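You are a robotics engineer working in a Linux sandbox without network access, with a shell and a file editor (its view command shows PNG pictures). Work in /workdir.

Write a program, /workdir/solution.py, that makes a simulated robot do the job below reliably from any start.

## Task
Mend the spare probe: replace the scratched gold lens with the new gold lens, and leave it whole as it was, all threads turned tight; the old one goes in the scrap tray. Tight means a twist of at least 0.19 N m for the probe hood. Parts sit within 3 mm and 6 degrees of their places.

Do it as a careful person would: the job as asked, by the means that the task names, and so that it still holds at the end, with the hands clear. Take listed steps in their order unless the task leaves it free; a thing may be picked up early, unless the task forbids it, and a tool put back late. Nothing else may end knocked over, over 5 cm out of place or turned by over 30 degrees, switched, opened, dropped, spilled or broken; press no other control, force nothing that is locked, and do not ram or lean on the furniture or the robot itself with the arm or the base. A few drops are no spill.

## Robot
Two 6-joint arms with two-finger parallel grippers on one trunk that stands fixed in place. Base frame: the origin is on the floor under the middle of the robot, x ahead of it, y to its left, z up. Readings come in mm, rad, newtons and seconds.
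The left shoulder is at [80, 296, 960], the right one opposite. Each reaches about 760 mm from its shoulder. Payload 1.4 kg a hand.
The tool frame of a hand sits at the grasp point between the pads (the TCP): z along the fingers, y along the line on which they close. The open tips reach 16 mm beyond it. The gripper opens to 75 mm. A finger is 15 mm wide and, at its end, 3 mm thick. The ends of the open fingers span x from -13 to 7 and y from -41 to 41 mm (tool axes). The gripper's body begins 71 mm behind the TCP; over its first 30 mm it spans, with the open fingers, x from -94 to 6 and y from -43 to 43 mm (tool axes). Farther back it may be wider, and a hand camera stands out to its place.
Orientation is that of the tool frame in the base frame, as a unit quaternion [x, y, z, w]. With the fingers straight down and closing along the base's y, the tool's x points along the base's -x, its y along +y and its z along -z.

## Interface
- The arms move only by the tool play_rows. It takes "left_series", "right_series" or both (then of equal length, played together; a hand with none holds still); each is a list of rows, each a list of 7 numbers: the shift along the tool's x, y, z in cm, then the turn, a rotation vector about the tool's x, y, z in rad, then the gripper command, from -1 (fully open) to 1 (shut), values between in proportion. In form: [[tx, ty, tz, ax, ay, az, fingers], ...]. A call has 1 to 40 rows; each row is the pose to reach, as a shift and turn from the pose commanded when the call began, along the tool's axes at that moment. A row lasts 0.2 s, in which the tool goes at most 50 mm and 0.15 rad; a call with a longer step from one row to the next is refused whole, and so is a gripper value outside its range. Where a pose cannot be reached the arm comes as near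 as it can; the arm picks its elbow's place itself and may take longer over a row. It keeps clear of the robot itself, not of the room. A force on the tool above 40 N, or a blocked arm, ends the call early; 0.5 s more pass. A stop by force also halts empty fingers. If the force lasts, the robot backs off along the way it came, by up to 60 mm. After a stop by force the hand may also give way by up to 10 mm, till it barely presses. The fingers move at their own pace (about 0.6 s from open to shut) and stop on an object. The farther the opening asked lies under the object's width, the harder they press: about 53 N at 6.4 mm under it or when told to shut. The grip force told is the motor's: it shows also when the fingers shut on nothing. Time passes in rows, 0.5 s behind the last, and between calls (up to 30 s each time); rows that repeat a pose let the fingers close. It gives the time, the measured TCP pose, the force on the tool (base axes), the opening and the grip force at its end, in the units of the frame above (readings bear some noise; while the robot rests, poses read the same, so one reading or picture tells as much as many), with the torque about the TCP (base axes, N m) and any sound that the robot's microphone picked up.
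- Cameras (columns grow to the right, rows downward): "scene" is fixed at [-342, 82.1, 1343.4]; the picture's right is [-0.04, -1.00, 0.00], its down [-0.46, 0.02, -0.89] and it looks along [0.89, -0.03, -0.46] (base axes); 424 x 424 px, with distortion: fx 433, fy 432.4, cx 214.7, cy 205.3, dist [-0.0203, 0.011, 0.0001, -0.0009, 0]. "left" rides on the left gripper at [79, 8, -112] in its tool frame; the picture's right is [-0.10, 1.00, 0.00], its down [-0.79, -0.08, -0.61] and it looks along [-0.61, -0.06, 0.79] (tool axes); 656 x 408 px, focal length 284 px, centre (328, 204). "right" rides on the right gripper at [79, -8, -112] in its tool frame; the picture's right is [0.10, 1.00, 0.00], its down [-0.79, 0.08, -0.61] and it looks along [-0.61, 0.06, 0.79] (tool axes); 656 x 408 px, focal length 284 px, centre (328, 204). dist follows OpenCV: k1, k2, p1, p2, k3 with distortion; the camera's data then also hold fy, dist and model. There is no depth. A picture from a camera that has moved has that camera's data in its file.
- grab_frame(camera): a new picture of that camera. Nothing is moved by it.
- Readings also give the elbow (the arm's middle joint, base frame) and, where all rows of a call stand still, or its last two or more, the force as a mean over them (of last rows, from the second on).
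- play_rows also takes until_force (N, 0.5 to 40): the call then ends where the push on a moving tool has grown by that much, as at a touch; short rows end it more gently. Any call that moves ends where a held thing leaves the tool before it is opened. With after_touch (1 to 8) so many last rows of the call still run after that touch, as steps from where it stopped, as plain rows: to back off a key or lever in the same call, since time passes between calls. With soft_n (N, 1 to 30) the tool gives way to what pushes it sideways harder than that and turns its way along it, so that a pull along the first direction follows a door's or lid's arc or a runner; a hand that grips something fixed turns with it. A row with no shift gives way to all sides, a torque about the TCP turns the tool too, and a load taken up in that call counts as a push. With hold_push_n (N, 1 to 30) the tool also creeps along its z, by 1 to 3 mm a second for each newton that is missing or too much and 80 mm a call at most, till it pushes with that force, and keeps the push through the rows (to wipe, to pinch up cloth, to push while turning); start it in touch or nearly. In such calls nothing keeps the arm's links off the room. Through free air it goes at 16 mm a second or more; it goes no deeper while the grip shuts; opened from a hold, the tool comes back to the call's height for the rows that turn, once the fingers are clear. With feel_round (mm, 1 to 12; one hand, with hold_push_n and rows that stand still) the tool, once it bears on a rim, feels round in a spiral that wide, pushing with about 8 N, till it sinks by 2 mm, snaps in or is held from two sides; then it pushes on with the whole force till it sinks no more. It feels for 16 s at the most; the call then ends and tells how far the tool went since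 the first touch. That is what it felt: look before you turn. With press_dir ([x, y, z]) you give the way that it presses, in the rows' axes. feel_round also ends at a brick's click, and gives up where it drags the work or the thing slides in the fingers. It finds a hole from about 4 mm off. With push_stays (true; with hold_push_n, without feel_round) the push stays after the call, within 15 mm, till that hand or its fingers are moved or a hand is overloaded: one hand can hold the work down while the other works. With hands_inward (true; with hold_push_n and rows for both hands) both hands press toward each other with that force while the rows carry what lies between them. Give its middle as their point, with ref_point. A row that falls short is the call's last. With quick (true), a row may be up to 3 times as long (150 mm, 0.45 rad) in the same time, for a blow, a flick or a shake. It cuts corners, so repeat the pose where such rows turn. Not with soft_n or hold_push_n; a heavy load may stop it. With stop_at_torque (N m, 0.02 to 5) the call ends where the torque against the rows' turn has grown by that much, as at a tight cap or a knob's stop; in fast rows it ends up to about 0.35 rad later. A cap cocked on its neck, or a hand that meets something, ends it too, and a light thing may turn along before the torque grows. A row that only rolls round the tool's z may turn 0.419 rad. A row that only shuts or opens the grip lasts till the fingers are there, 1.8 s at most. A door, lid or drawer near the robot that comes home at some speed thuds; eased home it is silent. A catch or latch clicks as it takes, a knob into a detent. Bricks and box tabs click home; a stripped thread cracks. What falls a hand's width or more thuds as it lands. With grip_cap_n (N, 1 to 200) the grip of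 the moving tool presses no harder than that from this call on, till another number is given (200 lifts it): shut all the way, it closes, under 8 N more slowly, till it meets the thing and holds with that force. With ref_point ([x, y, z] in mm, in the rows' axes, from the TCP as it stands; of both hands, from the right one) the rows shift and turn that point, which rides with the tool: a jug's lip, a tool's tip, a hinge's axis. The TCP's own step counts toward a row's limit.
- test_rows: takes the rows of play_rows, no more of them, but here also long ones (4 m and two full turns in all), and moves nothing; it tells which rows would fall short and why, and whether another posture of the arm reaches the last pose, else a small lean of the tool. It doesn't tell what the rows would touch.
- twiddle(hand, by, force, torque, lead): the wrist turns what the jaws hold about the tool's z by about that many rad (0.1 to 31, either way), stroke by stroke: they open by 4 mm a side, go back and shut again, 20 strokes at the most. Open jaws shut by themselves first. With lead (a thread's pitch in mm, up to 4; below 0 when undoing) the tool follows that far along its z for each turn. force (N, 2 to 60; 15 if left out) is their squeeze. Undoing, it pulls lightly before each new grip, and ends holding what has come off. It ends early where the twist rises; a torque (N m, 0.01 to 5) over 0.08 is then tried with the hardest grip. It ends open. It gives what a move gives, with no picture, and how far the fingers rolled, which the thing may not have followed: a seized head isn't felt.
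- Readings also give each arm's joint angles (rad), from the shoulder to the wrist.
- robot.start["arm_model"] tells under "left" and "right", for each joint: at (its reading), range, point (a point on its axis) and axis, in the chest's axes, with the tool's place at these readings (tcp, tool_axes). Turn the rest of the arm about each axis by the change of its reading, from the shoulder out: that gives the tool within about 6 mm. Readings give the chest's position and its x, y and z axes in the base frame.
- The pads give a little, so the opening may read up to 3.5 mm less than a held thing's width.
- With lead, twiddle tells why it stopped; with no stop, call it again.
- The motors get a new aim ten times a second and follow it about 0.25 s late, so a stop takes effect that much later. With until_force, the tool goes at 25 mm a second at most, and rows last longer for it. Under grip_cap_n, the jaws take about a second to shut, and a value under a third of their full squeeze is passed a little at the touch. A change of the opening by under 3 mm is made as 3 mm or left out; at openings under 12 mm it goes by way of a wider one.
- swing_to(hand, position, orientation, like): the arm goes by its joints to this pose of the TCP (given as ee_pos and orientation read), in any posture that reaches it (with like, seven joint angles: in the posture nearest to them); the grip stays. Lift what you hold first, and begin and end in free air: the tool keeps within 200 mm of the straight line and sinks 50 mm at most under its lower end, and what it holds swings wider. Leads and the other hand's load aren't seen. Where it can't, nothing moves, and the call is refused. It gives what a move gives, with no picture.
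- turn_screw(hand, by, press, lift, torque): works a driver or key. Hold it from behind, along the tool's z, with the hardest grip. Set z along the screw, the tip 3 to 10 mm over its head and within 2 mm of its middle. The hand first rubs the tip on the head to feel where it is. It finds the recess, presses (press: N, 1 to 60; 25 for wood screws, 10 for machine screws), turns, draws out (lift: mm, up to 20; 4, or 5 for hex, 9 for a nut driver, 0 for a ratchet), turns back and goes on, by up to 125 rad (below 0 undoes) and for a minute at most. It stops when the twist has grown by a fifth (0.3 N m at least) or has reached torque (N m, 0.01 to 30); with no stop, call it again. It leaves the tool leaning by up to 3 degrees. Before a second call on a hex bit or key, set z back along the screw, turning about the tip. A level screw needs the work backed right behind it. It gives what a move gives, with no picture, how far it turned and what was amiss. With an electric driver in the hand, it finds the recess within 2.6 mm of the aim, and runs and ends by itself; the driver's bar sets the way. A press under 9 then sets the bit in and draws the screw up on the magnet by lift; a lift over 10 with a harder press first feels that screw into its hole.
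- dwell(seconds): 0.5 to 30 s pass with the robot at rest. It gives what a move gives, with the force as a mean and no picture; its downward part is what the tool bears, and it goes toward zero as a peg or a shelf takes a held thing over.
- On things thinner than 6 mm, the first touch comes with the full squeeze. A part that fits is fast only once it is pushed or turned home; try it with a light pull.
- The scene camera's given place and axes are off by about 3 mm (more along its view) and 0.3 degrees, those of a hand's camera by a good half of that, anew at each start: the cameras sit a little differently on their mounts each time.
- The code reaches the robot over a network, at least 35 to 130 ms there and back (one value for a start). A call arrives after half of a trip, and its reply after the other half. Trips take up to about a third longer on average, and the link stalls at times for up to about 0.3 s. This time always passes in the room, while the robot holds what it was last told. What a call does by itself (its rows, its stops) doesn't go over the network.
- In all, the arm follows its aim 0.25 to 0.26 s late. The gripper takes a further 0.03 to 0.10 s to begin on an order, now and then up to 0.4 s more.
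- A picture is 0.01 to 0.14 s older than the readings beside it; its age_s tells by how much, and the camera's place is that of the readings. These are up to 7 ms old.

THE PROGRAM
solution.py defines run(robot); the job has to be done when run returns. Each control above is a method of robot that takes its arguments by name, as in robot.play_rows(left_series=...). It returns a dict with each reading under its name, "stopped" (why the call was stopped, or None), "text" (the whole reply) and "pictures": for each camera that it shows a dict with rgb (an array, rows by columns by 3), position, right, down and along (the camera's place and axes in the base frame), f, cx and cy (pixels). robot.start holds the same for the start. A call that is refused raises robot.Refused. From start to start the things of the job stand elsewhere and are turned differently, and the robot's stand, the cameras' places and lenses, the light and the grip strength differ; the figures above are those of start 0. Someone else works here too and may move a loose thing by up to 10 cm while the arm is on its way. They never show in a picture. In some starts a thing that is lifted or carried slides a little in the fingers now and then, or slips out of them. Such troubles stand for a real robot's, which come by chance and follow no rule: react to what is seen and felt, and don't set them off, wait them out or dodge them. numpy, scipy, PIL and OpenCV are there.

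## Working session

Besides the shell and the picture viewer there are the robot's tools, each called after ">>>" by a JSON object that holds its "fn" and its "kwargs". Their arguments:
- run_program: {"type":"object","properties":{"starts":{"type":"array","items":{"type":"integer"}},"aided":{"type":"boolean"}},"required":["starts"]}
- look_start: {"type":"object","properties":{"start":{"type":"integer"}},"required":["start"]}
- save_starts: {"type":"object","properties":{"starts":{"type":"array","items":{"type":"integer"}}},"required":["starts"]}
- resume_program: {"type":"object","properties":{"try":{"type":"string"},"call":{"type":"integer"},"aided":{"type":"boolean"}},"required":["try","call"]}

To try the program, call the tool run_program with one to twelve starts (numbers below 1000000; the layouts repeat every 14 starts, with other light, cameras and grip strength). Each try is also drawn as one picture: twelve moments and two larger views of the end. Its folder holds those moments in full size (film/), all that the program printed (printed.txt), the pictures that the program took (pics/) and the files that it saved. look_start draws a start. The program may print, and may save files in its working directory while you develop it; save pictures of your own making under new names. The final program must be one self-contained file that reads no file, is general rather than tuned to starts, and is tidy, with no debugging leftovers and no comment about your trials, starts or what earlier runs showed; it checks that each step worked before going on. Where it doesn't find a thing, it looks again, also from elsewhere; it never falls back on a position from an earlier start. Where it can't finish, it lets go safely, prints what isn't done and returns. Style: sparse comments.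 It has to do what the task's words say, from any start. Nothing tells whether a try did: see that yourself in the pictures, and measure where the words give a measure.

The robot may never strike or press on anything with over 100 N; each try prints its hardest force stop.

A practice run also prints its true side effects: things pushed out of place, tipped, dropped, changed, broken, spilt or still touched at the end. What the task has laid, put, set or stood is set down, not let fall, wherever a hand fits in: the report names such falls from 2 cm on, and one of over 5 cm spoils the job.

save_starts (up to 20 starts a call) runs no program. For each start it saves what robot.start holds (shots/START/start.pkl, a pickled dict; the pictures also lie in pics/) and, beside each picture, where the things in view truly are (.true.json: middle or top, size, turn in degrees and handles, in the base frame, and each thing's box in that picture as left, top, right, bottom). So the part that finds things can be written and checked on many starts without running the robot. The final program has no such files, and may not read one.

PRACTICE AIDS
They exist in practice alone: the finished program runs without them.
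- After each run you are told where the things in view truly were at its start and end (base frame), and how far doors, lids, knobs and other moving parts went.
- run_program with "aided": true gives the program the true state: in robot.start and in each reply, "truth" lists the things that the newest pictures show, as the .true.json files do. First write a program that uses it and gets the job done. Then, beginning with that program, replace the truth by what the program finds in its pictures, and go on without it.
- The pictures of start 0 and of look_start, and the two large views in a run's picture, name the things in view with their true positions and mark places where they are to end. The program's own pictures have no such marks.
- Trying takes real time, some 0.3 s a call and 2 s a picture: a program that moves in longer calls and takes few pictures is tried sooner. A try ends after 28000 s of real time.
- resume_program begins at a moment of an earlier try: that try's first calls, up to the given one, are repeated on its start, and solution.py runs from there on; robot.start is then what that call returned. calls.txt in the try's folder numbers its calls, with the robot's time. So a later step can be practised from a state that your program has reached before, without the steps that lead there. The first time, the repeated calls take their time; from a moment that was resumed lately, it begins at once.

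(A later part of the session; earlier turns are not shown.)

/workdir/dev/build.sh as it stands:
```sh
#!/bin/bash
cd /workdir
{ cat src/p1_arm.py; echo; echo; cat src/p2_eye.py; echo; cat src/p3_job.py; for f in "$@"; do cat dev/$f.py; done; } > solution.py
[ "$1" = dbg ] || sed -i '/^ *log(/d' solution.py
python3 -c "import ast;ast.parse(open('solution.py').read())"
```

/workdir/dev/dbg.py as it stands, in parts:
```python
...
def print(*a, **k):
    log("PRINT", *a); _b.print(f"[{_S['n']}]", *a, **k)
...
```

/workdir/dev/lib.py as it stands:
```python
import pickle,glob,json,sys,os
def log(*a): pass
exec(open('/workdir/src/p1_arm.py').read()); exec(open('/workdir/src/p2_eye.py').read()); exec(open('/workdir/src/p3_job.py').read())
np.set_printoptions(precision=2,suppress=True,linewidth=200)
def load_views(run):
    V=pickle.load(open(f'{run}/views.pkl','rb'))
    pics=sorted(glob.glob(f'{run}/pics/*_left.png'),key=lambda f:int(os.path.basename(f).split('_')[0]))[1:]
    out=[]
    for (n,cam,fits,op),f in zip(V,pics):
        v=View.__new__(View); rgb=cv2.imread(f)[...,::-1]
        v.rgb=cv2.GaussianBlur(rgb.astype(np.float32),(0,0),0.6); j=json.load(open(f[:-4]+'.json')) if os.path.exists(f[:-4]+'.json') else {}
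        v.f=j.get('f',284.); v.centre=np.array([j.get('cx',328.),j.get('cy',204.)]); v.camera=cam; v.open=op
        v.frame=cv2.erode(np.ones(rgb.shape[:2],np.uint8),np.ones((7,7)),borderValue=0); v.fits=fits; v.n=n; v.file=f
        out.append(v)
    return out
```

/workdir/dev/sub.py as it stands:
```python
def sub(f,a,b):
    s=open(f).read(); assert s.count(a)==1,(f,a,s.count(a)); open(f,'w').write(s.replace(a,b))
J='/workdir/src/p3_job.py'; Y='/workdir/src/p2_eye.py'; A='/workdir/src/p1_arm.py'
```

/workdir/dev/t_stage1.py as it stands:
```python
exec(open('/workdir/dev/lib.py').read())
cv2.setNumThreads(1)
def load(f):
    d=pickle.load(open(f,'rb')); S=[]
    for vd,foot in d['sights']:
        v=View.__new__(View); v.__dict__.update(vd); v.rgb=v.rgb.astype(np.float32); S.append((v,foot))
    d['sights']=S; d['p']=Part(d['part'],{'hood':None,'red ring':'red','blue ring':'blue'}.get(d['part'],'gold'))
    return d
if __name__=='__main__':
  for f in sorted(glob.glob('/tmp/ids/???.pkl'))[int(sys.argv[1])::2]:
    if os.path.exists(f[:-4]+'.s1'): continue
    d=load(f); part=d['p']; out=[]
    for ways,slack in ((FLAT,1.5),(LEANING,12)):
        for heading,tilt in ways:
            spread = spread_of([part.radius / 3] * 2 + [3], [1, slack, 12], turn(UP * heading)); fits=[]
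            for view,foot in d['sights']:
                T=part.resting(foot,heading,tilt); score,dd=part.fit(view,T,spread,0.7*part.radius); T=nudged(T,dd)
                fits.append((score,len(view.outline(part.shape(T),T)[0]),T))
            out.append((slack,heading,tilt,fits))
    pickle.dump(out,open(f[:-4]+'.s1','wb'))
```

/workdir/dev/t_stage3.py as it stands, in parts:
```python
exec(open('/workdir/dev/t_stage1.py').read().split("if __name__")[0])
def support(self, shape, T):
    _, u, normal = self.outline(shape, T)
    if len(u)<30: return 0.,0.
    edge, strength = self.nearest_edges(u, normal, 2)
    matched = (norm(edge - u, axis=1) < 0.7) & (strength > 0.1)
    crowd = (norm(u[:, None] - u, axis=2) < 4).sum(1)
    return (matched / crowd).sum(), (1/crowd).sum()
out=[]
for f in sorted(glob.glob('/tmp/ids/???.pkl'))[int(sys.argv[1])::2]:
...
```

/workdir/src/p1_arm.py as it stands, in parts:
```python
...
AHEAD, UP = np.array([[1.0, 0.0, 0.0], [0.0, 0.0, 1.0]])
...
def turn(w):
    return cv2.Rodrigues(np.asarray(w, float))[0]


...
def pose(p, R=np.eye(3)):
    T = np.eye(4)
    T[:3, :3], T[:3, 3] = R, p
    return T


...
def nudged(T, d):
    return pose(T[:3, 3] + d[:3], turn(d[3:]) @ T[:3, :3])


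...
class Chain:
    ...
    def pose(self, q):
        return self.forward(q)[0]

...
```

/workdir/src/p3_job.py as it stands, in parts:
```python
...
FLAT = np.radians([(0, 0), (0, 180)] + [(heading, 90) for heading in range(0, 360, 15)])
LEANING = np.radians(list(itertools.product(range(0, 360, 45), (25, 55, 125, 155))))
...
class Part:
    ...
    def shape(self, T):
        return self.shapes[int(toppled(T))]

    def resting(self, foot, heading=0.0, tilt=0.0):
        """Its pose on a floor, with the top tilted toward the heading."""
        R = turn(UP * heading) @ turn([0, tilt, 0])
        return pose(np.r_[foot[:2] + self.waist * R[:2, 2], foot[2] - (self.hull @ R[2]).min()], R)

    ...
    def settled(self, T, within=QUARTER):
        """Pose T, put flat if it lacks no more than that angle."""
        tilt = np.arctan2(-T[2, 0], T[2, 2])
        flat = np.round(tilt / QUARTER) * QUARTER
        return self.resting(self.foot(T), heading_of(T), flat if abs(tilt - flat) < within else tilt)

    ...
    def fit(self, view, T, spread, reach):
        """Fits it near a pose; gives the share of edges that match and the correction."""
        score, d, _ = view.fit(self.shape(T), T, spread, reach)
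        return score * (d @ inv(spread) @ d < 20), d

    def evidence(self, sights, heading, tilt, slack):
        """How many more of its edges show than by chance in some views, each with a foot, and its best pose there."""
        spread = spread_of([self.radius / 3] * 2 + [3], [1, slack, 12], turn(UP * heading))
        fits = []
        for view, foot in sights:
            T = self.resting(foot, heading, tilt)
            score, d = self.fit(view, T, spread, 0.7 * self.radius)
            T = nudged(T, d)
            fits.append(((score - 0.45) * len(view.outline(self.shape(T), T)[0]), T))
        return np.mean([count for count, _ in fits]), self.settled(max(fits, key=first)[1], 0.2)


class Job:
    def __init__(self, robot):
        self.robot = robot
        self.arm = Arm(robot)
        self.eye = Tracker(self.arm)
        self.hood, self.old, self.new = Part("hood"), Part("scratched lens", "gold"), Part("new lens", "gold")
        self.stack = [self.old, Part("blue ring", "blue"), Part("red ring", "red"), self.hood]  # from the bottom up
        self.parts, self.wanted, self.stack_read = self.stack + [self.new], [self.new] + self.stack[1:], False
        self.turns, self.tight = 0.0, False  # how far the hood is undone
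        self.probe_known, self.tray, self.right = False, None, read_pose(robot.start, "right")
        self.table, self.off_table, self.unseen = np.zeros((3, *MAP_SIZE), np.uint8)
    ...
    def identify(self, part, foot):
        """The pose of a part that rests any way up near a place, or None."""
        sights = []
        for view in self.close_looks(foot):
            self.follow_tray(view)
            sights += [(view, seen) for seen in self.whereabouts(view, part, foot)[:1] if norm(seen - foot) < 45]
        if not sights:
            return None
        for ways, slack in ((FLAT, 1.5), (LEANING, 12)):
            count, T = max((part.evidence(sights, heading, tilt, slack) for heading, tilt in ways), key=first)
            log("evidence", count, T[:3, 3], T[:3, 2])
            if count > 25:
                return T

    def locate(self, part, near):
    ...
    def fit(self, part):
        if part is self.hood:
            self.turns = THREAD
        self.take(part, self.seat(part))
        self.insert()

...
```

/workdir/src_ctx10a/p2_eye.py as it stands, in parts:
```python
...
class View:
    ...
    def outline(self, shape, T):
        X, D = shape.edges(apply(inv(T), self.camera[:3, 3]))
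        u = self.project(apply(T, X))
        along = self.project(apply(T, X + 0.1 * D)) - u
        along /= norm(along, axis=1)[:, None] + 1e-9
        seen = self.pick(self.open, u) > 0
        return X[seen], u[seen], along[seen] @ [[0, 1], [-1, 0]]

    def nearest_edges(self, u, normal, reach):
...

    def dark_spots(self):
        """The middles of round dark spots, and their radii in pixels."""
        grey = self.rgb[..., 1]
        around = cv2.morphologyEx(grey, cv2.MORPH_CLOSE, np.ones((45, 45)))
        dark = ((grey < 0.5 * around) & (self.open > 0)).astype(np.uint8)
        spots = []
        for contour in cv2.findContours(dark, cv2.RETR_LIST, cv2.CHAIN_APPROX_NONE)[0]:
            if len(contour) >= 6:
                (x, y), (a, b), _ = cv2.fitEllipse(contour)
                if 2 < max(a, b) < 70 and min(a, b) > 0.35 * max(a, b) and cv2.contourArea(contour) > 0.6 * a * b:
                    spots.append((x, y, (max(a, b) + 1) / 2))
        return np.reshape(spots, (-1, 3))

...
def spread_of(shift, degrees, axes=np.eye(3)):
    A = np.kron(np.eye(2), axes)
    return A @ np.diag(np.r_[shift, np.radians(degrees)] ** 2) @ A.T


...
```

```bash
cd /workdir; cat > /tmp/e4.py <<'EOF'
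exec(open('/workdir/dev/sub.py').read())
sub(Y,'''    def dark_spots(self):''','''    def support(self, shape, T):
        """How much of a shape's outline lies on edges and how much is in view; points that crowd together count less."""
        _, u, normal = self.outline(shape, T)
        edge, strength = self.nearest_edges(u, normal, 2)
        weight = 1 / (norm(u[:, None] - u, axis=2) < 4).sum(1)
        return np.array([weight @ ((norm(edge - u, axis=1) < 0.7) & (strength > 0.1)), weight.sum()])

    def dark_spots(self):''')
s=open(J).read()
a=s.index("    def evidence(self"); b=s.index("\n\nclass Job:")
s=s[:a]+'''    def match(self, view, T, spread, reach):
        """Fits it near a pose; gives the view's support and the new pose."""
        score, d = self.fit(view, T, spread, reach)
        T = nudged(T, d)
        return view.support(self.shape(T), T) if score else np.array([0.0, 20.0]), T

    def recognise(self, sights, ways, slack):
        """Among some ways to rest, the pose on which some views agree best, and before it the share of its outline that shows."""
        def surplus(fit):
            return fit[0] @ [1, -0.4]

        fits = []
        for (view, foot), (heading, tilt) in itertools.product(sights, ways):
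            spread = spread_of([self.radius / 3] * 2 + [3], [1, slack, 12], turn(UP * heading))
            fits.append(self.match(view, self.resting(foot, heading, tilt), spread, 0.7 * self.radius))
        poses, spread = [self.settled(T, 0.2) for _, T in sorted(fits, key=surplus)[-5:]], spread_of([3, 3, 2], [1.5] * 3)
        (shown, whole), T = max(((sum(self.match(view, T, spread, 5)[0] for view, _ in sights), T) for T in poses), key=surplus)
        return shown / (whole + 5), T
'''+s[b:]
open(J,'w').write(s)
sub(J,'''        for ways, slack in ((FLAT, 1.5), (LEANING, 12)):
            count, T = max((part.evidence(sights, heading, tilt, slack) for heading, tilt in ways), key=first)
            log("evidence", count, T[:3, 3], T[:3, 2])
            if count > 25:
                return T
''','''        share, T = part.recognise(sights, FLAT, 1.5)
        if share < 0.7:
            share, T = max((share, T), part.recognise(sights, LEANING, 12), key=first)
        log("evidence", share, T[:3, 3], T[:3, 2])
        return T if share > 0.53 else None
''')
EOF
python3 /tmp/e4.py; cat > dev/t_rec.py <<'EOF'
exec(open('/workdir/dev/t_stage1.py').read().split("if __name__")[0])
import time
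for name in sys.argv[1:]:
    d=load(f'/tmp/ids/{name}.pkl'); p=d['p']; t=time.time()
    o=[]
    for w,s in ((FLAT,1.5),(LEANING,12)):
        sh,T=p.recognise(d['sights'],w,s); o.append((round(float(sh),2),int(norm(p.foot(T)[:2]-d['c'][:2])),int(np.degrees(np.arccos(T[2,2])))))
    print(name,d['part'],d['tilt'],o,round(time.time()-t))
EOF
python3 dev/t_rec.py 159 049 028 099 074 & python3 dev/t_rec.py 081 055 071 165 185 095; wait
```

```text
159 red ring 90 [(0.57, 1, 90), (0.39, 13, 127)] 15
049 hood 90 [(0.58, 3, 90), (0.52, 22, 53)] 10
028 hood 90 [(0.59, 1, 90), (0.39, 3, 124)] 17
099 hood 90 [(0.48, 447, 90), (0.48, 463, 70)] 15
074 hood 180 [(0.45, 782, 90), (0.34, 786, 163)] 11
081 hood 139 [(0.26, 4, 90), (0.63, 1, 138)] 17
055 hood 113 [(0.31, 7, 0), (0.66, 0, 112)] 17
071 hood 113 [(0.33, 14, 90), (0.49, 1, 116)] 16
165 scratched lens 0 [(0.71, 2, 0), (0.73, 2, 0)] 4
185 red ring 0 [(0.75, 2, 0), (0.75, 2, 0)] 11
095 hood 90 [(0.44, 208, 90), (0.34, 200, 124)] 5
```

```bash
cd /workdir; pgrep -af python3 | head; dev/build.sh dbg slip
```

```text
(no output)
```

>>> {"fn": "run_program", "kwargs": {"starts": [370,371,372,373,374,375,376,377,378,379,380,381], "aided": true}}

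```text
start 370: the program ran to its end; ended at 2512 s after 1351 calls; force stops 0; side effects: none; picture: runs/053_start370/film.png
truly, at the start (base frame, mm): gold lens middle [563.0, 77.0, 750.0], turned -58.0 degrees; probe hood middle [513.0, 159.0, 837.0], turned -45.0 degrees; scrap tray top [514.0, -56.0, 743.0], turned -112.0 degrees; sphere case middle [202.0, 315.0, 752.0], turned -47.0 degrees; optical flat case middle [272.0, 385.0, 749.0], turned -47.0 degrees; scrap tray middle [514.0, -56.0, 752.0], turned -112.0 degrees; leaflet middle [620.0, 306.0, 873.0], turned -47.0 degrees
truly, at the end (base frame, mm): red stop ring middle [512.0, 159.0, 849.0], turned -44.0 degrees; probe hood middle [513.0, 159.0, 841.0], turned 59.0 degrees; scratched gold lens middle [522.0, -65.0, 754.0], turned -139.0 degrees; scrap tray top [514.0, -56.0, 743.0], turned -112.0 degrees; optical flat case middle [264.0, 387.0, 749.0], turned -47.0 degrees; leaflet middle [620.0, 306.0, 873.0], turned -47.0 degrees; scrap tray middle [514.0, -56.0, 752.0], turned -112.0 degrees
truly, parts that move: brown mailer right inner wall turns from 90 (shut) to 0 (open) degrees: 0 at the start, 0 to 0 on the way, 0 at the end; brown mailer right wall top turns from 90 (shut) to 0 (open) degrees: 0 at the start, 0 to 0 on the way, 0 at the end; brown mailer right outer wall turns from 90 (shut) to 0 (open) degrees: -0 at the start, -0 to -0 on the way, -0 at the end; brown mailer right back ear turns from 90 (shut) to 0 (open) degrees: 0 at the start, 0 to 0 on the way, 0 at the end; brown mailer right lid wing turns from 90 (shut) to 0 (open) degrees: 0 at the start, 0 to 0 on the way, 0 at the end; brown mailer back wall turns from 90 (shut) to 0 (open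) degrees: -0 at the start, -0 to -0 on the way, -0 at the end
[125] Mishap: DEV drop hood.
[323] Mishap: it slipped out of the fingers.
[358] Mishap: the scratched lens was not found.
[404] Mishap: the scratched lens is not where it was.
[451] Mishap: the scratched lens is not where it was.
[494] Mishap: the scratched lens is not where it was.
[537] Mishap: the scratched lens is not where it was.
[617] Mishap: the scratched lens is not as it was put.
[794] Mishap: the blue ring is not where it was.
[856] Mishap: DEV drop blue ring.
[1149] Mishap: DEV drop hood.

start 371: the program ran to its end; ended at 1626 s after 854 calls; force stops 0; side effects: pr hood on the floor; picture: runs/053_start371/film.png
truly, at the start (base frame, mm): gold lens middle [576.0, 11.0, 750.0], turned -172.0 degrees; red stop ring middle [442.0, 159.0, 849.0], turned -45.0 degrees; probe hood middle [442.0, 159.0, 837.0], turned -45.0 degrees; scrap tray top [509.0, 81.0, 743.0], turned 147.0 degrees; scrap tray middle [509.0, 81.0, 752.0], turned 147.0 degrees; leaflet middle [601.0, 392.0, 873.0], turned -46.0 degrees
truly, at the end (base frame, mm): gold lens middle [442.0, 159.0, 819.0], turned -178.0 degrees; blue lens middle [442.0, 159.0, 834.0], turned -45.0 degrees; red stop ring middle [442.0, 159.0, 849.0], turned 83.0 degrees; scratched gold lens middle [513.0, 84.0, 754.0], turned 9.0 degrees; scrap tray top [509.0, 81.0, 743.0], turned 147.0 degrees; leaflet middle [601.0, 392.0, 873.0], turned -46.0 degrees; scrap tray middle [509.0, 81.0, 752.0], turned 147.0 degrees
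truly, parts that move: brown mailer right front ear turns from 90 (shut) to 0 (open) degrees: -0 at the start, -0 to -0 on the way, -0 at the end; brown mailer right back ear turns from 90 (shut) to 0 (open) degrees: 0 at the start, 0 to 0 on the way, 0 at the end; brown mailer right inner wall turns from 90 (shut) to 0 (open) degrees: 0 at the start, 0 to 0 on the way, 0 at the end; brown mailer right lid wing turns from 90 (shut) to 0 (open) degrees: 0 at the start, 0 to 0 on the way, 0 at the end; brown mailer lid turns from 90 (shut) to 0 (open) degrees: -0 at the start, -0 to -0 on the way, -0 at the end; brown mailer tuck flap turns from 90 (shut) to 0 (open) degrees: -0 at the start, -0 to -0 on the way, -0 at the end; brown mailer back wall turns from 90 (shut) to 0 (open) degrees: -0 at the start, -0 to -0 on the way, -0 at the end; brown mailer left back ear turns from 90 (shut) to 0 (open) degrees: 0 at the start, 0 to 0 on the way, 0 at the end
[124] Mishap: DEV drop hood.
[266] Mishap: DEV drop red ring.
[665] Mishap: DEV drop hood.
[727] Mishap: the hood was not found.
[790] Mishap: the hood was not found.
[853] Mishap: the hood was not found.
[853] Stopped: the same step keeps failing. Not done: the hood is not on the probe; the hood is not checked as tight.

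start 372: the program ran to its end; ended at 1830 s after 906 calls; force stops 0; side effects: none; picture: runs/053_start372/film.png
truly, at the start (base frame, mm): gold lens middle [498.0, 64.0, 750.0], turned -98.0 degrees; red stop ring middle [407.0, 124.0, 849.0], turned -45.0 degrees; probe hood middle [407.0, 124.0, 837.0], turned -45.0 degrees; scrap tray top [384.0, -74.0, 743.0], turned -79.0 degrees; scrap tray middle [384.0, -74.0, 752.0], turned -79.0 degrees; optical flat case middle [166.0, 350.0, 749.0], turned -47.0 degrees; leaflet middle [571.0, 369.0, 873.0], turned -47.0 degrees; brown mailer right outer wall middle [12.0, 426.0, 741.0], turned to -0.0 degrees (shut 90.0, open 0.0)
truly, at the end (base frame, mm): gold lens middle [406.0, 124.0, 819.0], turned -24.0 degrees; blue lens middle [406.0, 124.0, 834.0], turned -44.0 degrees; red stop ring middle [406.0, 124.0, 849.0], turned 10.0 degrees; scratched gold lens middle [385.0, -73.0, 754.0], turned -7.0 degrees; scrap tray top [384.0, -74.0, 743.0], turned -79.0 degrees; leaflet middle [572.0, 370.0, 873.0], turned -47.0 degrees; scrap tray middle [384.0, -74.0, 752.0], turned -79.0 degrees; brown mailer right outer wall middle [12.0, 426.0, 741.0], turned to -0.0 degrees (shut 90.0, open 0.0)
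truly, parts that move: brown mailer right outer wall turns from 90 (shut) to 0 (open) degrees: -0 at the start, -0 to -0 on the way, -0 at the end; brown mailer right lid wing turns from 90 (shut) to 0 (open) degrees: 0 at the start, 0 to 0 on the way, 0 at the end; brown mailer right front ear turns from 90 (shut) to 0 (open) degrees: -0 at the start, -0 to -0 on the way, -0 at the end; brown mailer back wall turns from 90 (shut) to 0 (open) degrees: -0 at the start, -0 to -0 on the way, -0 at the end; brown mailer lid turns from 90 (shut) to 0 (open) degrees: -0 at the start, -0 to -0 on the way, -0 at the end; brown mailer tuck flap turns from 90 (shut) to 0 (open) degrees: -0 at the start, -0 to -0 on the way, -0 at the end; brown mailer left lid wing turns from 90 (shut) to 0 (open) degrees: 0 at the start, 0 to 0 on the way, 0 at the end; brown mailer left back ear turns from 90 (shut) to 0 (open) degrees: 0 at the start, 0 to 0 on the way, 0 at the end
[118] Mishap: DEV drop hood.
[226] Mishap: it slipped out of the fingers.
[424] Mishap: DEV drop new lens.
[595] Mishap: DEV drop red ring.
[700] Mishap: DEV drop hood.
[766] Mishap: the hood was not found.
[834] Mishap: the hood was not found.
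[905] Mishap: the hood was not found.
[905] Stopped: the same step keeps failing. Not done: the hood is not on the probe; the hood is not checked as tight.

start 373: the program ran to its end; ended at 1642 s after 920 calls; force stops 0; side effects: none; picture: runs/053_start373/film.png
truly, at the start (base frame, mm): gold lens middle [434.0, 3.0, 750.0], turned -13.0 degrees; red stop ring middle [442.0, 159.0, 849.0], turned -45.0 degrees; probe hood middle [442.0, 159.0, 837.0], turned -45.0 degrees; scrap tray top [547.0, 127.0, 743.0], turned 57.0 degrees; optical flat case middle [202.0, 385.0, 749.0], turned -47.0 degrees; leaflet middle [605.0, 387.0, 873.0], turned -50.0 degrees; scrap tray middle [547.0, 127.0, 752.0], turned 57.0 degrees
truly, at the end (base frame, mm): red stop ring middle [442.0, 159.0, 849.0], turned -155.0 degrees; probe hood middle [442.0, 159.0, 841.0], turned 76.0 degrees; scratched gold lens middle [550.0, 126.0, 754.0], turned -59.0 degrees; scrap tray top [547.0, 127.0, 743.0], turned 57.0 degrees; optical flat case middle [202.0, 385.0, 749.0], turned -47.0 degrees; leaflet middle [605.0, 387.0, 873.0], turned -50.0 degrees; scrap tray middle [547.0, 127.0, 752.0], turned 57.0 degrees
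truly, parts that move: brown mailer right back ear turns from 90 (shut) to 0 (open) degrees: 0 at the start, 0 to 0 on the way, 0 at the end; brown mailer right inner wall turns from 90 (shut) to 0 (open) degrees: 0 at the start, 0 to 0 on the way, 0 at the end; brown mailer right lid wing turns from 90 (shut) to 0 (open) degrees: 0 at the start, 0 to 0 on the way, 0 at the end
[124] Mishap: DEV drop hood.
[213] Mishap: it slipped out of the fingers.
[416] Mishap: DEV drop blue ring.
[542] Mishap: DEV drop red ring.
[737] Mishap: it slipped out of the fingers.

start 374: the program ran to its end; ended at 2149 s after 1158 calls; force stops 0; side effects: none; picture: runs/053_start374/film.png
truly, at the start (base frame, mm): gold lens middle [383.0, 70.0, 750.0], turned -92.0 degrees; probe hood middle [477.0, 124.0, 837.0], turned -45.0 degrees; scrap tray top [569.0, 61.0, 743.0], turned -113.0 degrees; optical flat case middle [237.0, 350.0, 749.0], turned -47.0 degrees; sphere case middle [166.0, 279.0, 752.0], turned -47.0 degrees; leaflet middle [632.0, 331.0, 873.0], turned -56.0 degrees; scrap tray middle [569.0, 61.0, 752.0], turned -113.0 degrees
truly, at the end (base frame, mm): red stop ring middle [477.0, 125.0, 849.0], turned -154.0 degrees; probe hood middle [477.0, 124.0, 841.0], turned 86.0 degrees; scratched gold lens middle [572.0, 58.0, 754.0], turned -45.0 degrees; optical flat case middle [237.0, 350.0, 749.0], turned -47.0 degrees; leaflet middle [632.0, 331.0, 873.0], turned -56.0 degrees; scrap tray middle [569.0, 61.0, 752.0], turned -113.0 degrees
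truly, parts that move: brown mailer right inner wall turns from 90 (shut) to 0 (open) degrees: 0 at the start, 0 to 0 on the way, 0 at the end; brown mailer right back ear turns from 90 (shut) to 0 (open) degrees: 0 at the start, 0 to 0 on the way, 0 at the end; brown mailer right lid wing turns from 90 (shut) to 0 (open) degrees: 0 at the start, 0 to 0 on the way, 0 at the end; brown mailer right wall top turns from 90 (shut) to 0 (open) degrees: 0 at the start, 0 to 0 on the way, 0 at the end; brown mailer right outer wall turns from 90 (shut) to 0 (open) degrees: -0 at the start, -0 to -0 on the way, -0 at the end
[127] Mishap: DEV drop hood.
[255] Mishap: DEV drop blue ring.
[372] Mishap: DEV drop new lens.
[411] Mishap: the new lens is not where it was.
[521] Mishap: the blue ring is not seen in the fingers.
[767] Mishap: DEV drop red ring.
[841] Mishap: the red ring is not as it was put.
[977] Mishap: DEV drop hood.

start 375: the program ran to its end; ended at 1819 s after 1038 calls; force stops 0; side effects: none; picture: runs/053_start375/film.png
truly, at the start (base frame, mm): gold lens middle [497.0, 185.0, 750.0], turned -5.0 degrees; red stop ring middle [407.0, 124.0, 849.0], turned -45.0 degrees; probe hood middle [407.0, 124.0, 837.0], turned -45.0 degrees; scrap tray top [513.0, 72.0, 743.0], turned 128.0 degrees; optical flat case middle [166.0, 350.0, 749.0], turned -47.0 degrees; leaflet middle [548.0, 364.0, 873.0], turned -37.0 degrees; scrap tray middle [513.0, 72.0, 752.0], turned 128.0 degrees
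truly, at the end (base frame, mm): red stop ring middle [406.0, 124.0, 849.0], turned 156.0 degrees; probe hood middle [407.0, 124.0, 841.0], turned -108.0 degrees; scratched gold lens middle [514.0, 67.0, 754.0], turned -77.0 degrees; scrap tray top [513.0, 72.0, 743.0], turned 128.0 degrees; leaflet middle [551.0, 366.0, 873.0], turned -37.0 degrees; optical flat case middle [166.0, 350.0, 749.0], turned -47.0 degrees; scrap tray middle [513.0, 72.0, 752.0], turned 128.0 degrees
truly, parts that move: brown mailer right lid wing turns from 90 (shut) to 0 (open) degrees: 0 at the start, 0 to 0 on the way, 0 at the end; brown mailer lid turns from 90 (shut) to 0 (open) degrees: -0 at the start, -0 to -0 on the way, -0 at the end; brown mailer right inner wall turns from 90 (shut) to 0 (open) degrees: 0 at the start, 0 to 0 on the way, 0 at the end; brown mailer right wall top turns from 90 (shut) to 0 (open) degrees: 0 at the start, 0 to 0 on the way, 0 at the end; brown mailer right back ear turns from 90 (shut) to 0 (open) degrees: 0 at the start, 0 to 0 on the way, 0 at the end; brown mailer right outer wall turns from 90 (shut) to 0 (open) degrees: -0 at the start, -0 to -0 on the way, -0 at the end; brown mailer back wall turns from 90 (shut) to 0 (open) degrees: -0 at the start, -0 to -0 on the way, -0 at the end
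[124] Mishap: DEV drop hood.
[276] Mishap: DEV drop red ring.
[475] Mishap: DEV drop new lens.
[777] Mishap: DEV drop red ring.

start 376: the program ran to its end; ended at 2525 s after 1369 calls; force stops 0; side effects: none; picture: runs/053_start376/film.png
truly, at the start (base frame, mm): gold lens middle [471.0, 49.0, 750.0], turned -157.0 degrees; red stop ring middle [407.0, 124.0, 849.0], turned -45.0 degrees; probe hood middle [407.0, 124.0, 837.0], turned -45.0 degrees; scrap tray top [316.0, 54.0, 743.0], turned 8.0 degrees; optical flat case middle [166.0, 350.0, 749.0], turned -47.0 degrees; scrap tray middle [316.0, 54.0, 752.0], turned 8.0 degrees; leaflet middle [620.0, 294.0, 873.0], turned -52.0 degrees; brown mailer right back ear middle [64.0, 490.0, 741.0], turned to 0.0 degrees (shut 90.0, open 0.0)
truly, at the end (base frame, mm): red stop ring middle [406.0, 123.0, 849.0], turned -101.0 degrees; probe hood middle [407.0, 124.0, 841.0], turned -155.0 degrees; scratched gold lens middle [316.0, 49.0, 754.0], turned -126.0 degrees; scrap tray top [316.0, 54.0, 743.0], turned 8.0 degrees; leaflet middle [620.0, 294.0, 873.0], turned -52.0 degrees; optical flat case middle [166.0, 350.0, 749.0], turned -47.0 degrees; scrap tray middle [316.0, 54.0, 752.0], turned 8.0 degrees; brown mailer right back ear middle [64.0, 490.0, 741.0], turned to 0.0 degrees (shut 90.0, open 0.0); brown mailer right lid wing middle [115.0, 556.0, 741.0], turned to 0.0 degrees (shut 90.0, open 0.0)
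truly, parts that move: brown mailer right back ear turns from 90 (shut) to 0 (open) degrees: 0 at the start, 0 to 0 on the way, 0 at the end; brown mailer right lid wing turns from 90 (shut) to 0 (open) degrees: 0 at the start, 0 to 0 on the way, 0 at the end; brown mailer lid turns from 90 (shut) to 0 (open) degrees: -0 at the start, -0 to -0 on the way, -0 at the end; brown mailer back wall turns from 90 (shut) to 0 (open) degrees: -0 at the start, -0 to -0 on the way, -0 at the end; brown mailer tuck flap turns from 90 (shut) to 0 (open) degrees: -0 at the start, -0 to -0 on the way, -0 at the end; brown mailer right inner wall turns from 90 (shut) to 0 (open) degrees: 0 at the start, 0 to 0 on the way, 0 at the end; brown mailer right outer wall turns from 90 (shut) to 0 (open) degrees: -0 at the start, -0 to -0 on the way, -0 at the end; brown mailer right wall top turns from 90 (shut) to 0 (open) degrees: 0 at the start, 0 to 0 on the way, 0 at the end
[125] Mishap: DEV drop hood.
[206] Mishap: DEV drop red ring.
[316] Mishap: DEV drop blue ring.
[426] Mishap: DEV drop scratched lens.
[462] Mishap: the scratched lens was not found.
[504] Mishap: the scratched lens is not where it was.
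[584] Mishap: the scratched lens is not as it was put.
[626] Mishap: the scratched lens is not where it was.
[683] Mishap: it slipped out of the fingers.
[886] Mishap: it slipped out of the fingers.
[1005] Mishap: DEV drop hood.
[1104] Mishap: the hood is not seen in the fingers.
[1193] Mishap: it slipped out of the fingers.

start 377: the program ran to its end; ended at 1787 s after 1024 calls; force stops 0; side effects: none; picture: runs/053_start377/film.png
truly, at the start (base frame, mm): gold lens middle [468.0, 166.0, 750.0], turned -168.0 degrees; probe hood middle [513.0, 89.0, 837.0], turned -45.0 degrees; scrap tray top [634.0, -20.0, 743.0], turned -91.0 degrees; sphere case middle [201.0, 244.0, 752.0], turned -47.0 degrees; optical flat case middle [272.0, 315.0, 749.0], turned -47.0 degrees; leaflet middle [611.0, 332.0, 873.0], turned -57.0 degrees; brown mailer right back ear middle [170.0, 455.0, 741.0], turned to 0.0 degrees (shut 90.0, open 0.0)
truly, at the end (base frame, mm): red stop ring middle [513.0, 88.0, 849.0], turned 65.0 degrees; probe hood middle [513.0, 89.0, 841.0], turned 62.0 degrees; scratched gold lens middle [632.0, -17.0, 754.0], turned -20.0 degrees; scrap tray top [634.0, -20.0, 743.0], turned -91.0 degrees; leaflet middle [611.0, 332.0, 873.0], turned -57.0 degrees; brown mailer right back ear middle [170.0, 455.0, 741.0], turned to 0.0 degrees (shut 90.0, open 0.0); brown mailer right lid wing middle [221.0, 521.0, 741.0], turned to 0.0 degrees (shut 90.0, open 0.0); brown mailer back wall middle [94.0, 533.0, 741.0], turned to -0.0 degrees (shut 90.0, open 0.0)
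truly, parts that move: brown mailer right back ear turns from 90 (shut) to 0 (open) degrees: 0 at the start, 0 to 0 on the way, 0 at the end; brown mailer right lid wing turns from 90 (shut) to 0 (open) degrees: 0 at the start, 0 to 0 on the way, 0 at the end; brown mailer back wall turns from 90 (shut) to 0 (open) degrees: -0 at the start, -0 to -0 on the way, -0 at the end; brown mailer lid turns from 90 (shut) to 0 (open) degrees: -0 at the start, -0 to -0 on the way, -0 at the end; brown mailer right inner wall turns from 90 (shut) to 0 (open) degrees: 0 at the start, 0 to 0 on the way, 0 at the end; brown mailer right wall top turns from 90 (shut) to 0 (open) degrees: 0 at the start, 0 to 0 on the way, 0 at the end; brown mailer right outer wall turns from 90 (shut) to 0 (open) degrees: -0 at the start, -0 to -0 on the way, -0 at the end
[276] Mishap: DEV drop scratched lens.
[442] Mishap: DEV drop blue ring.
[648] Mishap: DEV drop red ring.
[862] Mishap: DEV drop hood.

start 378: the program ran to its end; ended at 848 s after 349 calls; force stops 0; side effects: pr hood on the floor; picture: runs/053_start378/film.png
truly, at the start (base frame, mm): gold lens middle [500.0, -53.0, 750.0], turned 78.0 degrees; red stop ring middle [442.0, 159.0, 849.0], turned -45.0 degrees; probe hood middle [442.0, 159.0, 837.0], turned -45.0 degrees; scrap tray top [450.0, 34.0, 743.0], turned -38.0 degrees; scrap tray middle [450.0, 34.0, 752.0], turned -38.0 degrees; optical flat case middle [202.0, 385.0, 749.0], turned -47.0 degrees; leaflet middle [553.0, 325.0, 873.0], turned -47.0 degrees
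truly, at the end (base frame, mm): gold lens middle [500.0, -53.0, 750.0], turned 78.0 degrees; blue lens middle [441.0, 159.0, 834.0], turned -45.0 degrees; red stop ring middle [441.0, 159.0, 849.0], turned -45.0 degrees; probe hood middle [452.0, 618.0, 22.0], turned 90.0 degrees; scratched gold lens middle [442.0, 159.0, 819.0], turned -45.0 degrees; scrap tray top [450.0, 34.0, 743.0], turned -38.0 degrees; leaflet middle [553.0, 325.0, 873.0], turned -47.0 degrees; optical flat case middle [202.0, 385.0, 749.0], turned -47.0 degrees; scrap tray middle [450.0, 34.0, 752.0], turned -38.0 degrees; brown mailer right back ear middle [99.0, 525.0, 741.0], turned to 0.0 degrees (shut 90.0, open 0.0)
truly, parts that move: brown mailer right lid wing turns from 90 (shut) to 0 (open) degrees: 0 at the start, 0 to 0 on the way, 0 at the end; brown mailer right back ear turns from 90 (shut) to 0 (open) degrees: 0 at the start, 0 to 0 on the way, 0 at the end; brown mailer right inner wall turns from 90 (shut) to 0 (open) degrees: 0 at the start, 0 to 0 on the way, 0 at the end; brown mailer back wall turns from 90 (shut) to 0 (open) degrees: -0 at the start, -0 to -0 on the way, -0 at the end; brown mailer lid turns from 90 (shut) to 0 (open) degrees: -0 at the start, -0 to -0 on the way, -0 at the end; brown mailer front wall turns from 90 (shut) to 0 (open) degrees: 0 at the start, 0 to 0 on the way, 0 at the end; brown mailer tuck flap turns from 90 (shut) to 0 (open) degrees: -0 at the start, -0 to -0 on the way, -0 at the end; brown mailer left back ear turns from 90 (shut) to 0 (open) degrees: 0 at the start, 0 to 0 on the way, 0 at the end
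[131] Mishap: DEV drop hood.
[199] Mishap: the hood is not where it was.
[255] Mishap: the hood was not found.
[303] Mishap: the hood was not found.
[348] Mishap: the hood was not found.
[348] Stopped: the same step keeps failing. Not done: the hood is not on the probe; the new lens is not on the probe; the scratched lens is not in the tray; the hood is not checked as tight.

start 379: the program ran to its end; ended at 1177 s after 656 calls; force stops 0; side effects: none; picture: runs/053_start379/film.png
truly, at the start (base frame, mm): gold lens middle [518.0, -39.0, 750.0], turned 105.0 degrees; probe hood middle [513.0, 159.0, 837.0], turned -45.0 degrees; scrap tray top [654.0, 88.0, 743.0], turned -45.0 degrees; sphere case middle [202.0, 315.0, 752.0], turned -47.0 degrees; optical flat case middle [272.0, 385.0, 749.0], turned -47.0 degrees; brown mailer right front ear middle [54.0, 410.0, 741.0], turned to -0.0 degrees (shut 90.0, open 0.0)
truly, at the end (base frame, mm): red stop ring middle [512.0, 159.0, 849.0], turned -45.0 degrees; probe hood middle [513.0, 159.0, 841.0], turned 89.0 degrees; scratched gold lens middle [645.0, 93.0, 754.0], turned -77.0 degrees; leaflet middle [710.0, 318.0, 873.0], turned -35.0 degrees; brown mailer right front ear middle [54.0, 410.0, 741.0], turned to -0.0 degrees (shut 90.0, open 0.0); scrap tray middle [654.0, 88.0, 752.0], turned -45.0 degrees
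truly, parts that move: brown mailer right front ear turns from 90 (shut) to 0 (open) degrees: -0 at the start, -0 to -0 on the way, -0 at the end; brown mailer right inner wall turns from 90 (shut) to 0 (open) degrees: 0 at the start, 0 to 0 on the way, 0 at the end; brown mailer right wall top turns from 90 (shut) to 0 (open) degrees: 0 at the start, 0 to 0 on the way, 0 at the end; brown mailer right outer wall turns from 90 (shut) to 0 (open) degrees: -0 at the start, -0 to -0 on the way, -0 at the end; brown mailer right back ear turns from 90 (shut) to 0 (open) degrees: 0 at the start, 0 to 0 on the way, 0 at the end; brown mailer right lid wing turns from 90 (shut) to 0 (open) degrees: 0 at the start, 0 to 0 on the way, 0 at the end
[140] Mishap: DEV drop hood.
[251] Mishap: DEV drop blue ring.
[391] Mishap: DEV drop new lens.

start 380: the program ran to its end; ended at 1521 s after 807 calls; force stops 0; side effects: pr hood on the floor; pr worn was dropped, not set down; picture: runs/053_start380/film.png
truly, at the start (base frame, mm): gold lens middle [598.0, 104.0, 750.0], turned -25.0 degrees; red stop ring middle [513.0, 230.0, 849.0], turned -45.0 degrees; probe hood middle [513.0, 230.0, 837.0], turned -45.0 degrees; scrap tray top [458.0, 127.0, 743.0], turned 12.0 degrees; sphere case middle [202.0, 385.0, 752.0], turned -47.0 degrees; optical flat case middle [272.0, 456.0, 749.0], turned -47.0 degrees; scrap tray middle [458.0, 127.0, 752.0], turned 12.0 degrees; brown mailer right inner wall middle [164.0, 487.0, 741.0], turned to 0.0 degrees (shut 90.0, open 0.0); leaflet middle [629.0, 441.0, 873.0], turned -45.0 degrees; brown mailer right wall top middle [141.0, 509.0, 741.0], turned to 0.0 degrees (shut 90.0, open 0.0); brown mailer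 right outer wall middle [118.0, 532.0, 741.0], turned to -0.0 degrees (shut 90.0, open 0.0); brown mailer right front ear middle [54.0, 481.0, 741.0], turned to -0.0 degrees (shut 90.0, open 0.0); brown mailer right back ear middle [170.0, 596.0, 741.0], turned to 0.0 degrees (shut 90.0, open 0.0)
truly, at the end (base frame, mm): gold lens middle [512.0, 230.0, 819.0], turned -35.0 degrees; blue lens middle [512.0, 230.0, 834.0], turned -46.0 degrees; red stop ring middle [512.0, 230.0, 849.0], turned -46.0 degrees; probe hood middle [224.0, 319.0, 22.0], turned -70.0 degrees; scratched gold lens middle [463.0, 117.0, 759.0], turned 31.0 degrees; scrap tray top [458.0, 127.0, 743.0], turned 12.0 degrees; scrap tray middle [458.0, 127.0, 752.0], turned 12.0 degrees; optical flat case middle [272.0, 456.0, 749.0], turned -47.0 degrees; sphere case middle [202.0, 385.0, 752.0], turned -47.0 degrees; leaflet middle [629.0, 441.0, 873.0], turned -45.0 degrees; brown mailer right inner wall middle [164.0, 487.0, 741.0], turned to 0.0 degrees (shut 90.0, open 0.0); brown mailer right wall top middle [141.0, 509.0, 741.0], turned to 0.0 degrees (shut 90.0, open 0.0); brown mailer right outer wall middle [118.0, 532.0, 741.0], turned to -0.0 degrees (shut 90.0, open 0.0)
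truly, parts that move: brown mailer right inner wall turns from 90 (shut) to 0 (open) degrees: 0 at the start, 0 to 0 on the way, 0 at the end; brown mailer right wall top turns from 90 (shut) to 0 (open) degrees: 0 at the start, 0 to 0 on the way, 0 at the end; brown mailer right outer wall turns from 90 (shut) to 0 (open) degrees: -0 at the start, -0 to -0 on the way, -0 at the end; brown mailer right front ear turns from 90 (shut) to 0 (open) degrees: -0 at the start, -0 to -0 on the way, -0 at the end; brown mailer right back ear turns from 90 (shut) to 0 (open) degrees: 0 at the start, 0 to 0 on the way, 0 at the end; brown mailer back wall turns from 90 (shut) to 0 (open) degrees: -0 at the start, -0 to -0 on the way, -0 at the end; brown mailer right lid wing turns from 90 (shut) to 0 (open) degrees: 0 at the start, 0 to 0 on the way, 0 at the end; brown mailer lid turns from 90 (shut) to 0 (open) degrees: -0 at the start, -0 to -0 on the way, -0 at the end
[221] Mishap: DEV drop blue ring.
[333] Mishap: DEV drop scratched lens.
[390] Mishap: DEV drop new lens.
[627] Mishap: DEV drop hood.
[679] Mishap: the hood was not found.
[746] Mishap: the hood was not found.
[806] Mishap: the hood was not found.
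[806] Stopped: the same step keeps failing. Not done: the hood is not on the probe; the hood is not checked as tight.

start 381: the program ran to its end; ended at 727 s after 296 calls; force stops 0; side effects: pr hood on the floor; picture: runs/053_start381/film.png
truly, at the start (base frame, mm): gold lens middle [543.0, -96.0, 750.0], turned 157.0 degrees; red stop ring middle [442.0, 159.0, 849.0], turned -45.0 degrees; probe hood middle [442.0, 159.0, 837.0], turned -45.0 degrees; scrap tray top [482.0, 16.0, 743.0], turned 92.0 degrees; leaflet middle [528.0, 306.0, 873.0], turned -47.0 degrees; optical flat case middle [202.0, 385.0, 749.0], turned -47.0 degrees; scrap tray middle [482.0, 16.0, 752.0], turned 92.0 degrees
truly, at the end (base frame, mm): gold lens middle [543.0, -96.0, 750.0], turned 157.0 degrees; blue lens middle [441.0, 159.0, 834.0], turned -45.0 degrees; red stop ring middle [442.0, 160.0, 849.0], turned -45.0 degrees; probe hood middle [266.0, 108.0, 22.0], turned -121.0 degrees; scratched gold lens middle [442.0, 159.0, 819.0], turned -45.0 degrees; scrap tray top [514.0, 11.0, 743.0], turned 79.0 degrees; leaflet middle [528.0, 306.0, 873.0], turned -47.0 degrees; optical flat case middle [202.0, 385.0, 749.0], turned -47.0 degrees; scrap tray middle [514.0, 11.0, 752.0], turned 79.0 degrees
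truly, parts that move: brown mailer right back ear turns from 90 (shut) to 0 (open) degrees: 0 at the start, 0 to 0 on the way, 0 at the end; brown mailer right inner wall turns from 90 (shut) to 0 (open) degrees: 0 at the start, 0 to 0 on the way, 0 at the end; brown mailer right lid wing turns from 90 (shut) to 0 (open) degrees: 0 at the start, 0 to 0 on the way, 0 at the end; brown mailer back wall turns from 90 (shut) to 0 (open) degrees: -0 at the start, -0 to -0 on the way, -0 at the end; brown mailer lid turns from 90 (shut) to 0 (open) degrees: -0 at the start, -0 to -0 on the way, -0 at the end; brown mailer tuck flap turns from 90 (shut) to 0 (open) degrees: -0 at the start, -0 to -0 on the way, -0 at the end; brown mailer left back ear turns from 90 (shut) to 0 (open) degrees: 0 at the start, 0 to 0 on the way, 0 at the end; brown mailer left lid wing turns from 90 (shut) to 0 (open) degrees: 0 at the start, 0 to 0 on the way, 0 at the end
[125] Mishap: it slipped out of the fingers.
[175] Mishap: the hood was not found.
[235] Mishap: the hood was not found.
[295] Mishap: the hood was not found.
[295] Stopped: the same step keeps failing. Not done: the hood is not on the probe; the new lens is not on the probe; the scratched lens is not in the tray; the hood is not checked as tight.
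```

```bash
cd /workdir; cat dev/ev.sh; cat dev/lg.sh; dev/lg.sh 053_start372 700 770 230 | grep -v "sits\|tray\|perch" | head -90
```

```text
#!/bin/bash
# ev.sh RUN [a b]: main events
/workdir/dev/lg.sh $1 ${2:-0} ${3:-9999} 150 | grep "PRINT\|>> stand\|>> take\|identified\|\] way\|DROP\|Error\|STOP" | grep -v "\] pitch"| sed 's/array//g' | cut -c1-120
#!/bin/bash
# lg.sh RUN a b : log lines between calls a and b
awk -v a=$2 -v b=$3 '/^\[/{n=substr($1,2); if(n=="")n=$2; n=n+0} n>=a&&n<=b' /workdir/runs/$1/log.txt | sed 's/off \[[^]]*\]//; s/probe \[[^]]*\]//; s/  */ /g' | cut -c1-${4:-170}
[ 700 1281.1] PRINT Mishap: DEV drop hood.
[ 700 1281.1] >> let_go
[ 703 1285.5] >> locate hood [382.7 140.8 936.2]
[ 704 1285.5] look 149 ['0.91'] 
 T probe hood: [186.0, 295.0, 762.0] z[731.0, 793.0] tilt 90 yaw 53.0
[ 704 1285.5] cands hood
[ 707 1290.2] look 150 ['0.90'] 
[ 707 1290.2] cands hood [368.3 -7.9 740. ] [405.7 425. 740. ]
[ 709 1293.2] look 151 ['0.93'] 
[ 709 1293.2] cands hood [366.7 -34.8 740. ] [740. 192. 740.]
[ 711 1296.4] look 152 ['0.90'] 
[ 711 1296.4] cands hood [732. 192. 740.]
[ 713 1300.0] look 153 ['0.00'] 
[ 713 1300.0] cands hood
[ 715 1304.5] look 154 ['0.92'] 
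[ 715 1304.5] cands hood
[ 717 1307.5] look 155 ['0.93'] 
[ 717 1307.5] cands hood [740. 192. 740.]
[ 717 1307.5] bent 1.0 [0, 8, 8, 12, 12, 12, 8, 12, 12, 8, 4, 0, 0, 0]
[ 719 1311.3] look 156 ['0.92'] 
[ 719 1311.3] cands hood [196. 292. 740.] [404.8 412.4 740. ]
[ 721 1314.1] look 157 ['0.89'] 
[ 721 1314.1] cands hood [192. 292. 740.] [712. 176. 740.]
[ 723 1321.3] look 158 ['0.84'] 
[ 723 1321.3] cands hood [196. 296. 740.] [180. 372. 740.]
[ 725 1329.0] look 159 ['0.87'] 
[ 725 1329.0] cands hood [226.5 252.6 740. ] [192. 292. 740.]
[ 727 1333.6] look 160 ['0.85'] 
[ 727 1333.6] cands hood
[ 729 1339.0] look 161 ['0.00'] 
[ 729 1339.0] cands hood
[ 729 1339.0] votes [196. 292. 740.] 4 of 14
[ 731 1346.0] STOP play_rows None | t: 1346.0 left_ee_pos: [198.2, 289.8, 934.9] left_orientation: [0.043, 0.998, -0.002, 0.051] left_ft_force: [0.1, -1.2, 0.9] left_ft_torque: [0.05, 0.05, -0.03] left_gripper_width: 20.3 left_gra
[ 732 1346.0] look 162 ['0.79'] 
[ 732 1346.0] cands hood [204. 288. 740.] [391.6 421.2 740. ] [345.6 -16.9 740. ]
[ 732 1346.0] bent 1.0 [0, 8, 12, 20, 24, 24, 28, 24, 24, 20, 16, 8, 0]
[ 734 1349.7] look 163 ['0.88'] 
[ 734 1349.7] cands hood [196. 292. 740.]
[ 734 1349.7] bent 1.0 [0, 16, 28, 40, 48, 56, 60, 64, 68, 68, 68, 68, 68, 68, 64, 60, 56, 48, 40, 28, 16, 4, 0]
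[ 736 1355.4] look 164 ['0.88'] 
[ 736 1355.4] cands hood [196. 292. 740.]
[ 736 1355.4] evidence 0.49 [161.6 316.2 761.9] [-0.8 0.6 0. ]
[ 736 1355.4] identified hood [196. 292. 740.] None
[ 736 1355.4] votes [732. 192. 740.] 3 of 10
[ 737 1375.7] identified hood [732. 192. 740.] None
[ 737 1375.7] votes [404.8 412.4 740. ] 2 of 6
[ 740 1380.7] look 165 ['0.00'] 
[ 740 1380.7] cands hood
[ 742 1383.8] look 166 ['0.00'] 
[ 742 1383.8] cands hood
[ 742 1383.8] bent -1.0 [0, 0, 0, 0, 0, 0, 0, 0, 0, 0, 0, 0, 0, 4, 4, 4, 8, 4, 0, 0, 0]
[ 744 1389.0] look 167 ['0.83'] 
[ 744 1389.0] cands hood [420. -80. 743.]
[ 744 1389.0] identified hood [404.8 412.4 740. ] None
[ 744 1389.0] votes [368.3 -7.9 740. ] 1 of 4
[ 745 1389.9] bent -1.0 [0, 16, 20, 24, 20, 20, 16, 12, 4, 0, 0, 0, 0, 0, 0, 0, 0, 0, 0, 0, 0, 0, 0, 0, 0, 0, 0, 0, 0, 0, 0, 0]
[ 748 1399.3] look 168 ['0.85'] 
[ 748 1399.3] cands hood
[ 750 1403.1] look 169 ['0.90'] 
[ 750 1403.1] cands hood
[ 752 1409.5] look 170 ['0.00'] 
[ 752 1409.5] cands hood
[ 752 1409.5] identified hood [368.3 -7.9 740. ] None
[ 752 1409.5] votes [226.5 252.6 740. ] 1 of 2
[ 754 1415.7] STOP play_rows None | t: 1415.7 left_ee_pos: [228.8, 246.3, 882.4] left_orientation: [0.165, 0.984, -0.022, 0.057] left_ft_force: [1.7, -1.2, 0.2] left_ft_torque: [-0.03, 0.07, -0.04] left_gripper_width: 20.3 left_gr
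[ 755 1415.7] look 171 ['0.71'] 
[ 755 1415.7] cands hood [192. 292. 740.] [390.3 416.9 740. ] [342.3 -4.9 740. ]
[ 755 1415.7] bent 1.0 [0, 8, 8, 12, 16, 20, 20, 24, 24, 20, 20, 12, 8, 0]
[ 757 1419.7] look 172 ['0.91'] 
[ 757 1419.7] cands hood [192. 292. 740.] [488.2 335. 740. ]
[ 757 1419.7] bent 1.0 [0, 16, 24, 36, 44, 48, 52, 56, 56, 56, 60, 60, 60, 60, 56, 48, 44, 36, 24, 16, 4, 4, 4, 0]
[ 759 1425.5] look 173 ['0.86'] 
[ 759 1425.5] cands hood [192. 296. 740.]
[ 759 1425.5] identified hood [226.5 252.6 740. ] None
[ 759 1425.5] votes [180. 372. 740.] 1 of 1
[ 760 1426.5] bent 1.0 [0, 0, 0, 0, 8, 16, 16, 16, 16, 12, 12, 8, 0]
[ 761 1431.7] STOP play_rows None | t: 1431.7 left_ee_pos: [196.8, 360.6, 924.5] left_orientation: [-0.154, 0.986, 0.005, 0.068] left_ft_force: [0.7, 0.5, -0.4] left_ft_torque: [-0.03, -0.05, -0.03] left_gripper_width: 20.3 left_g
[ 762 1431.7] look 174 ['0.86'] 
[ 762 1431.7] cands hood [208. 288. 740.] [389.8 423.3 740. ]
[ 762 1431.7] bent 1.0 [0, 4, 8, 8, 4, 0, 0, 0, 0, 0, 0, 0, 0, 0]
[ 764 1435.5] look 175 ['0.00'] 
[ 764 1435.5] cands hood [395.5 422.4 740. ]
[ 764 1435.5] bent 1.0 [0, 0, 0, 0, 0, 0, 8, 16, 24, 32, 40, 44, 44, 48, 48, 44, 40, 36, 36, 32, 28, 20, 12, 0]
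[ 766 1441.4] look 176 ['0.81'] 
[ 766 1441.4] cands hood [208. 288. 740.]
[ 766 1441.4] identified hood [180. 372. 740.] None
[ 766 1441.4] PRINT Mishap: the hood was not found.
[ 766 1441.4] >> let_go
[ 769 1446.0] >> locate hood [176.2 374. 935.7]
[ 770 1446.0] look 177 ['0.82'] 
```

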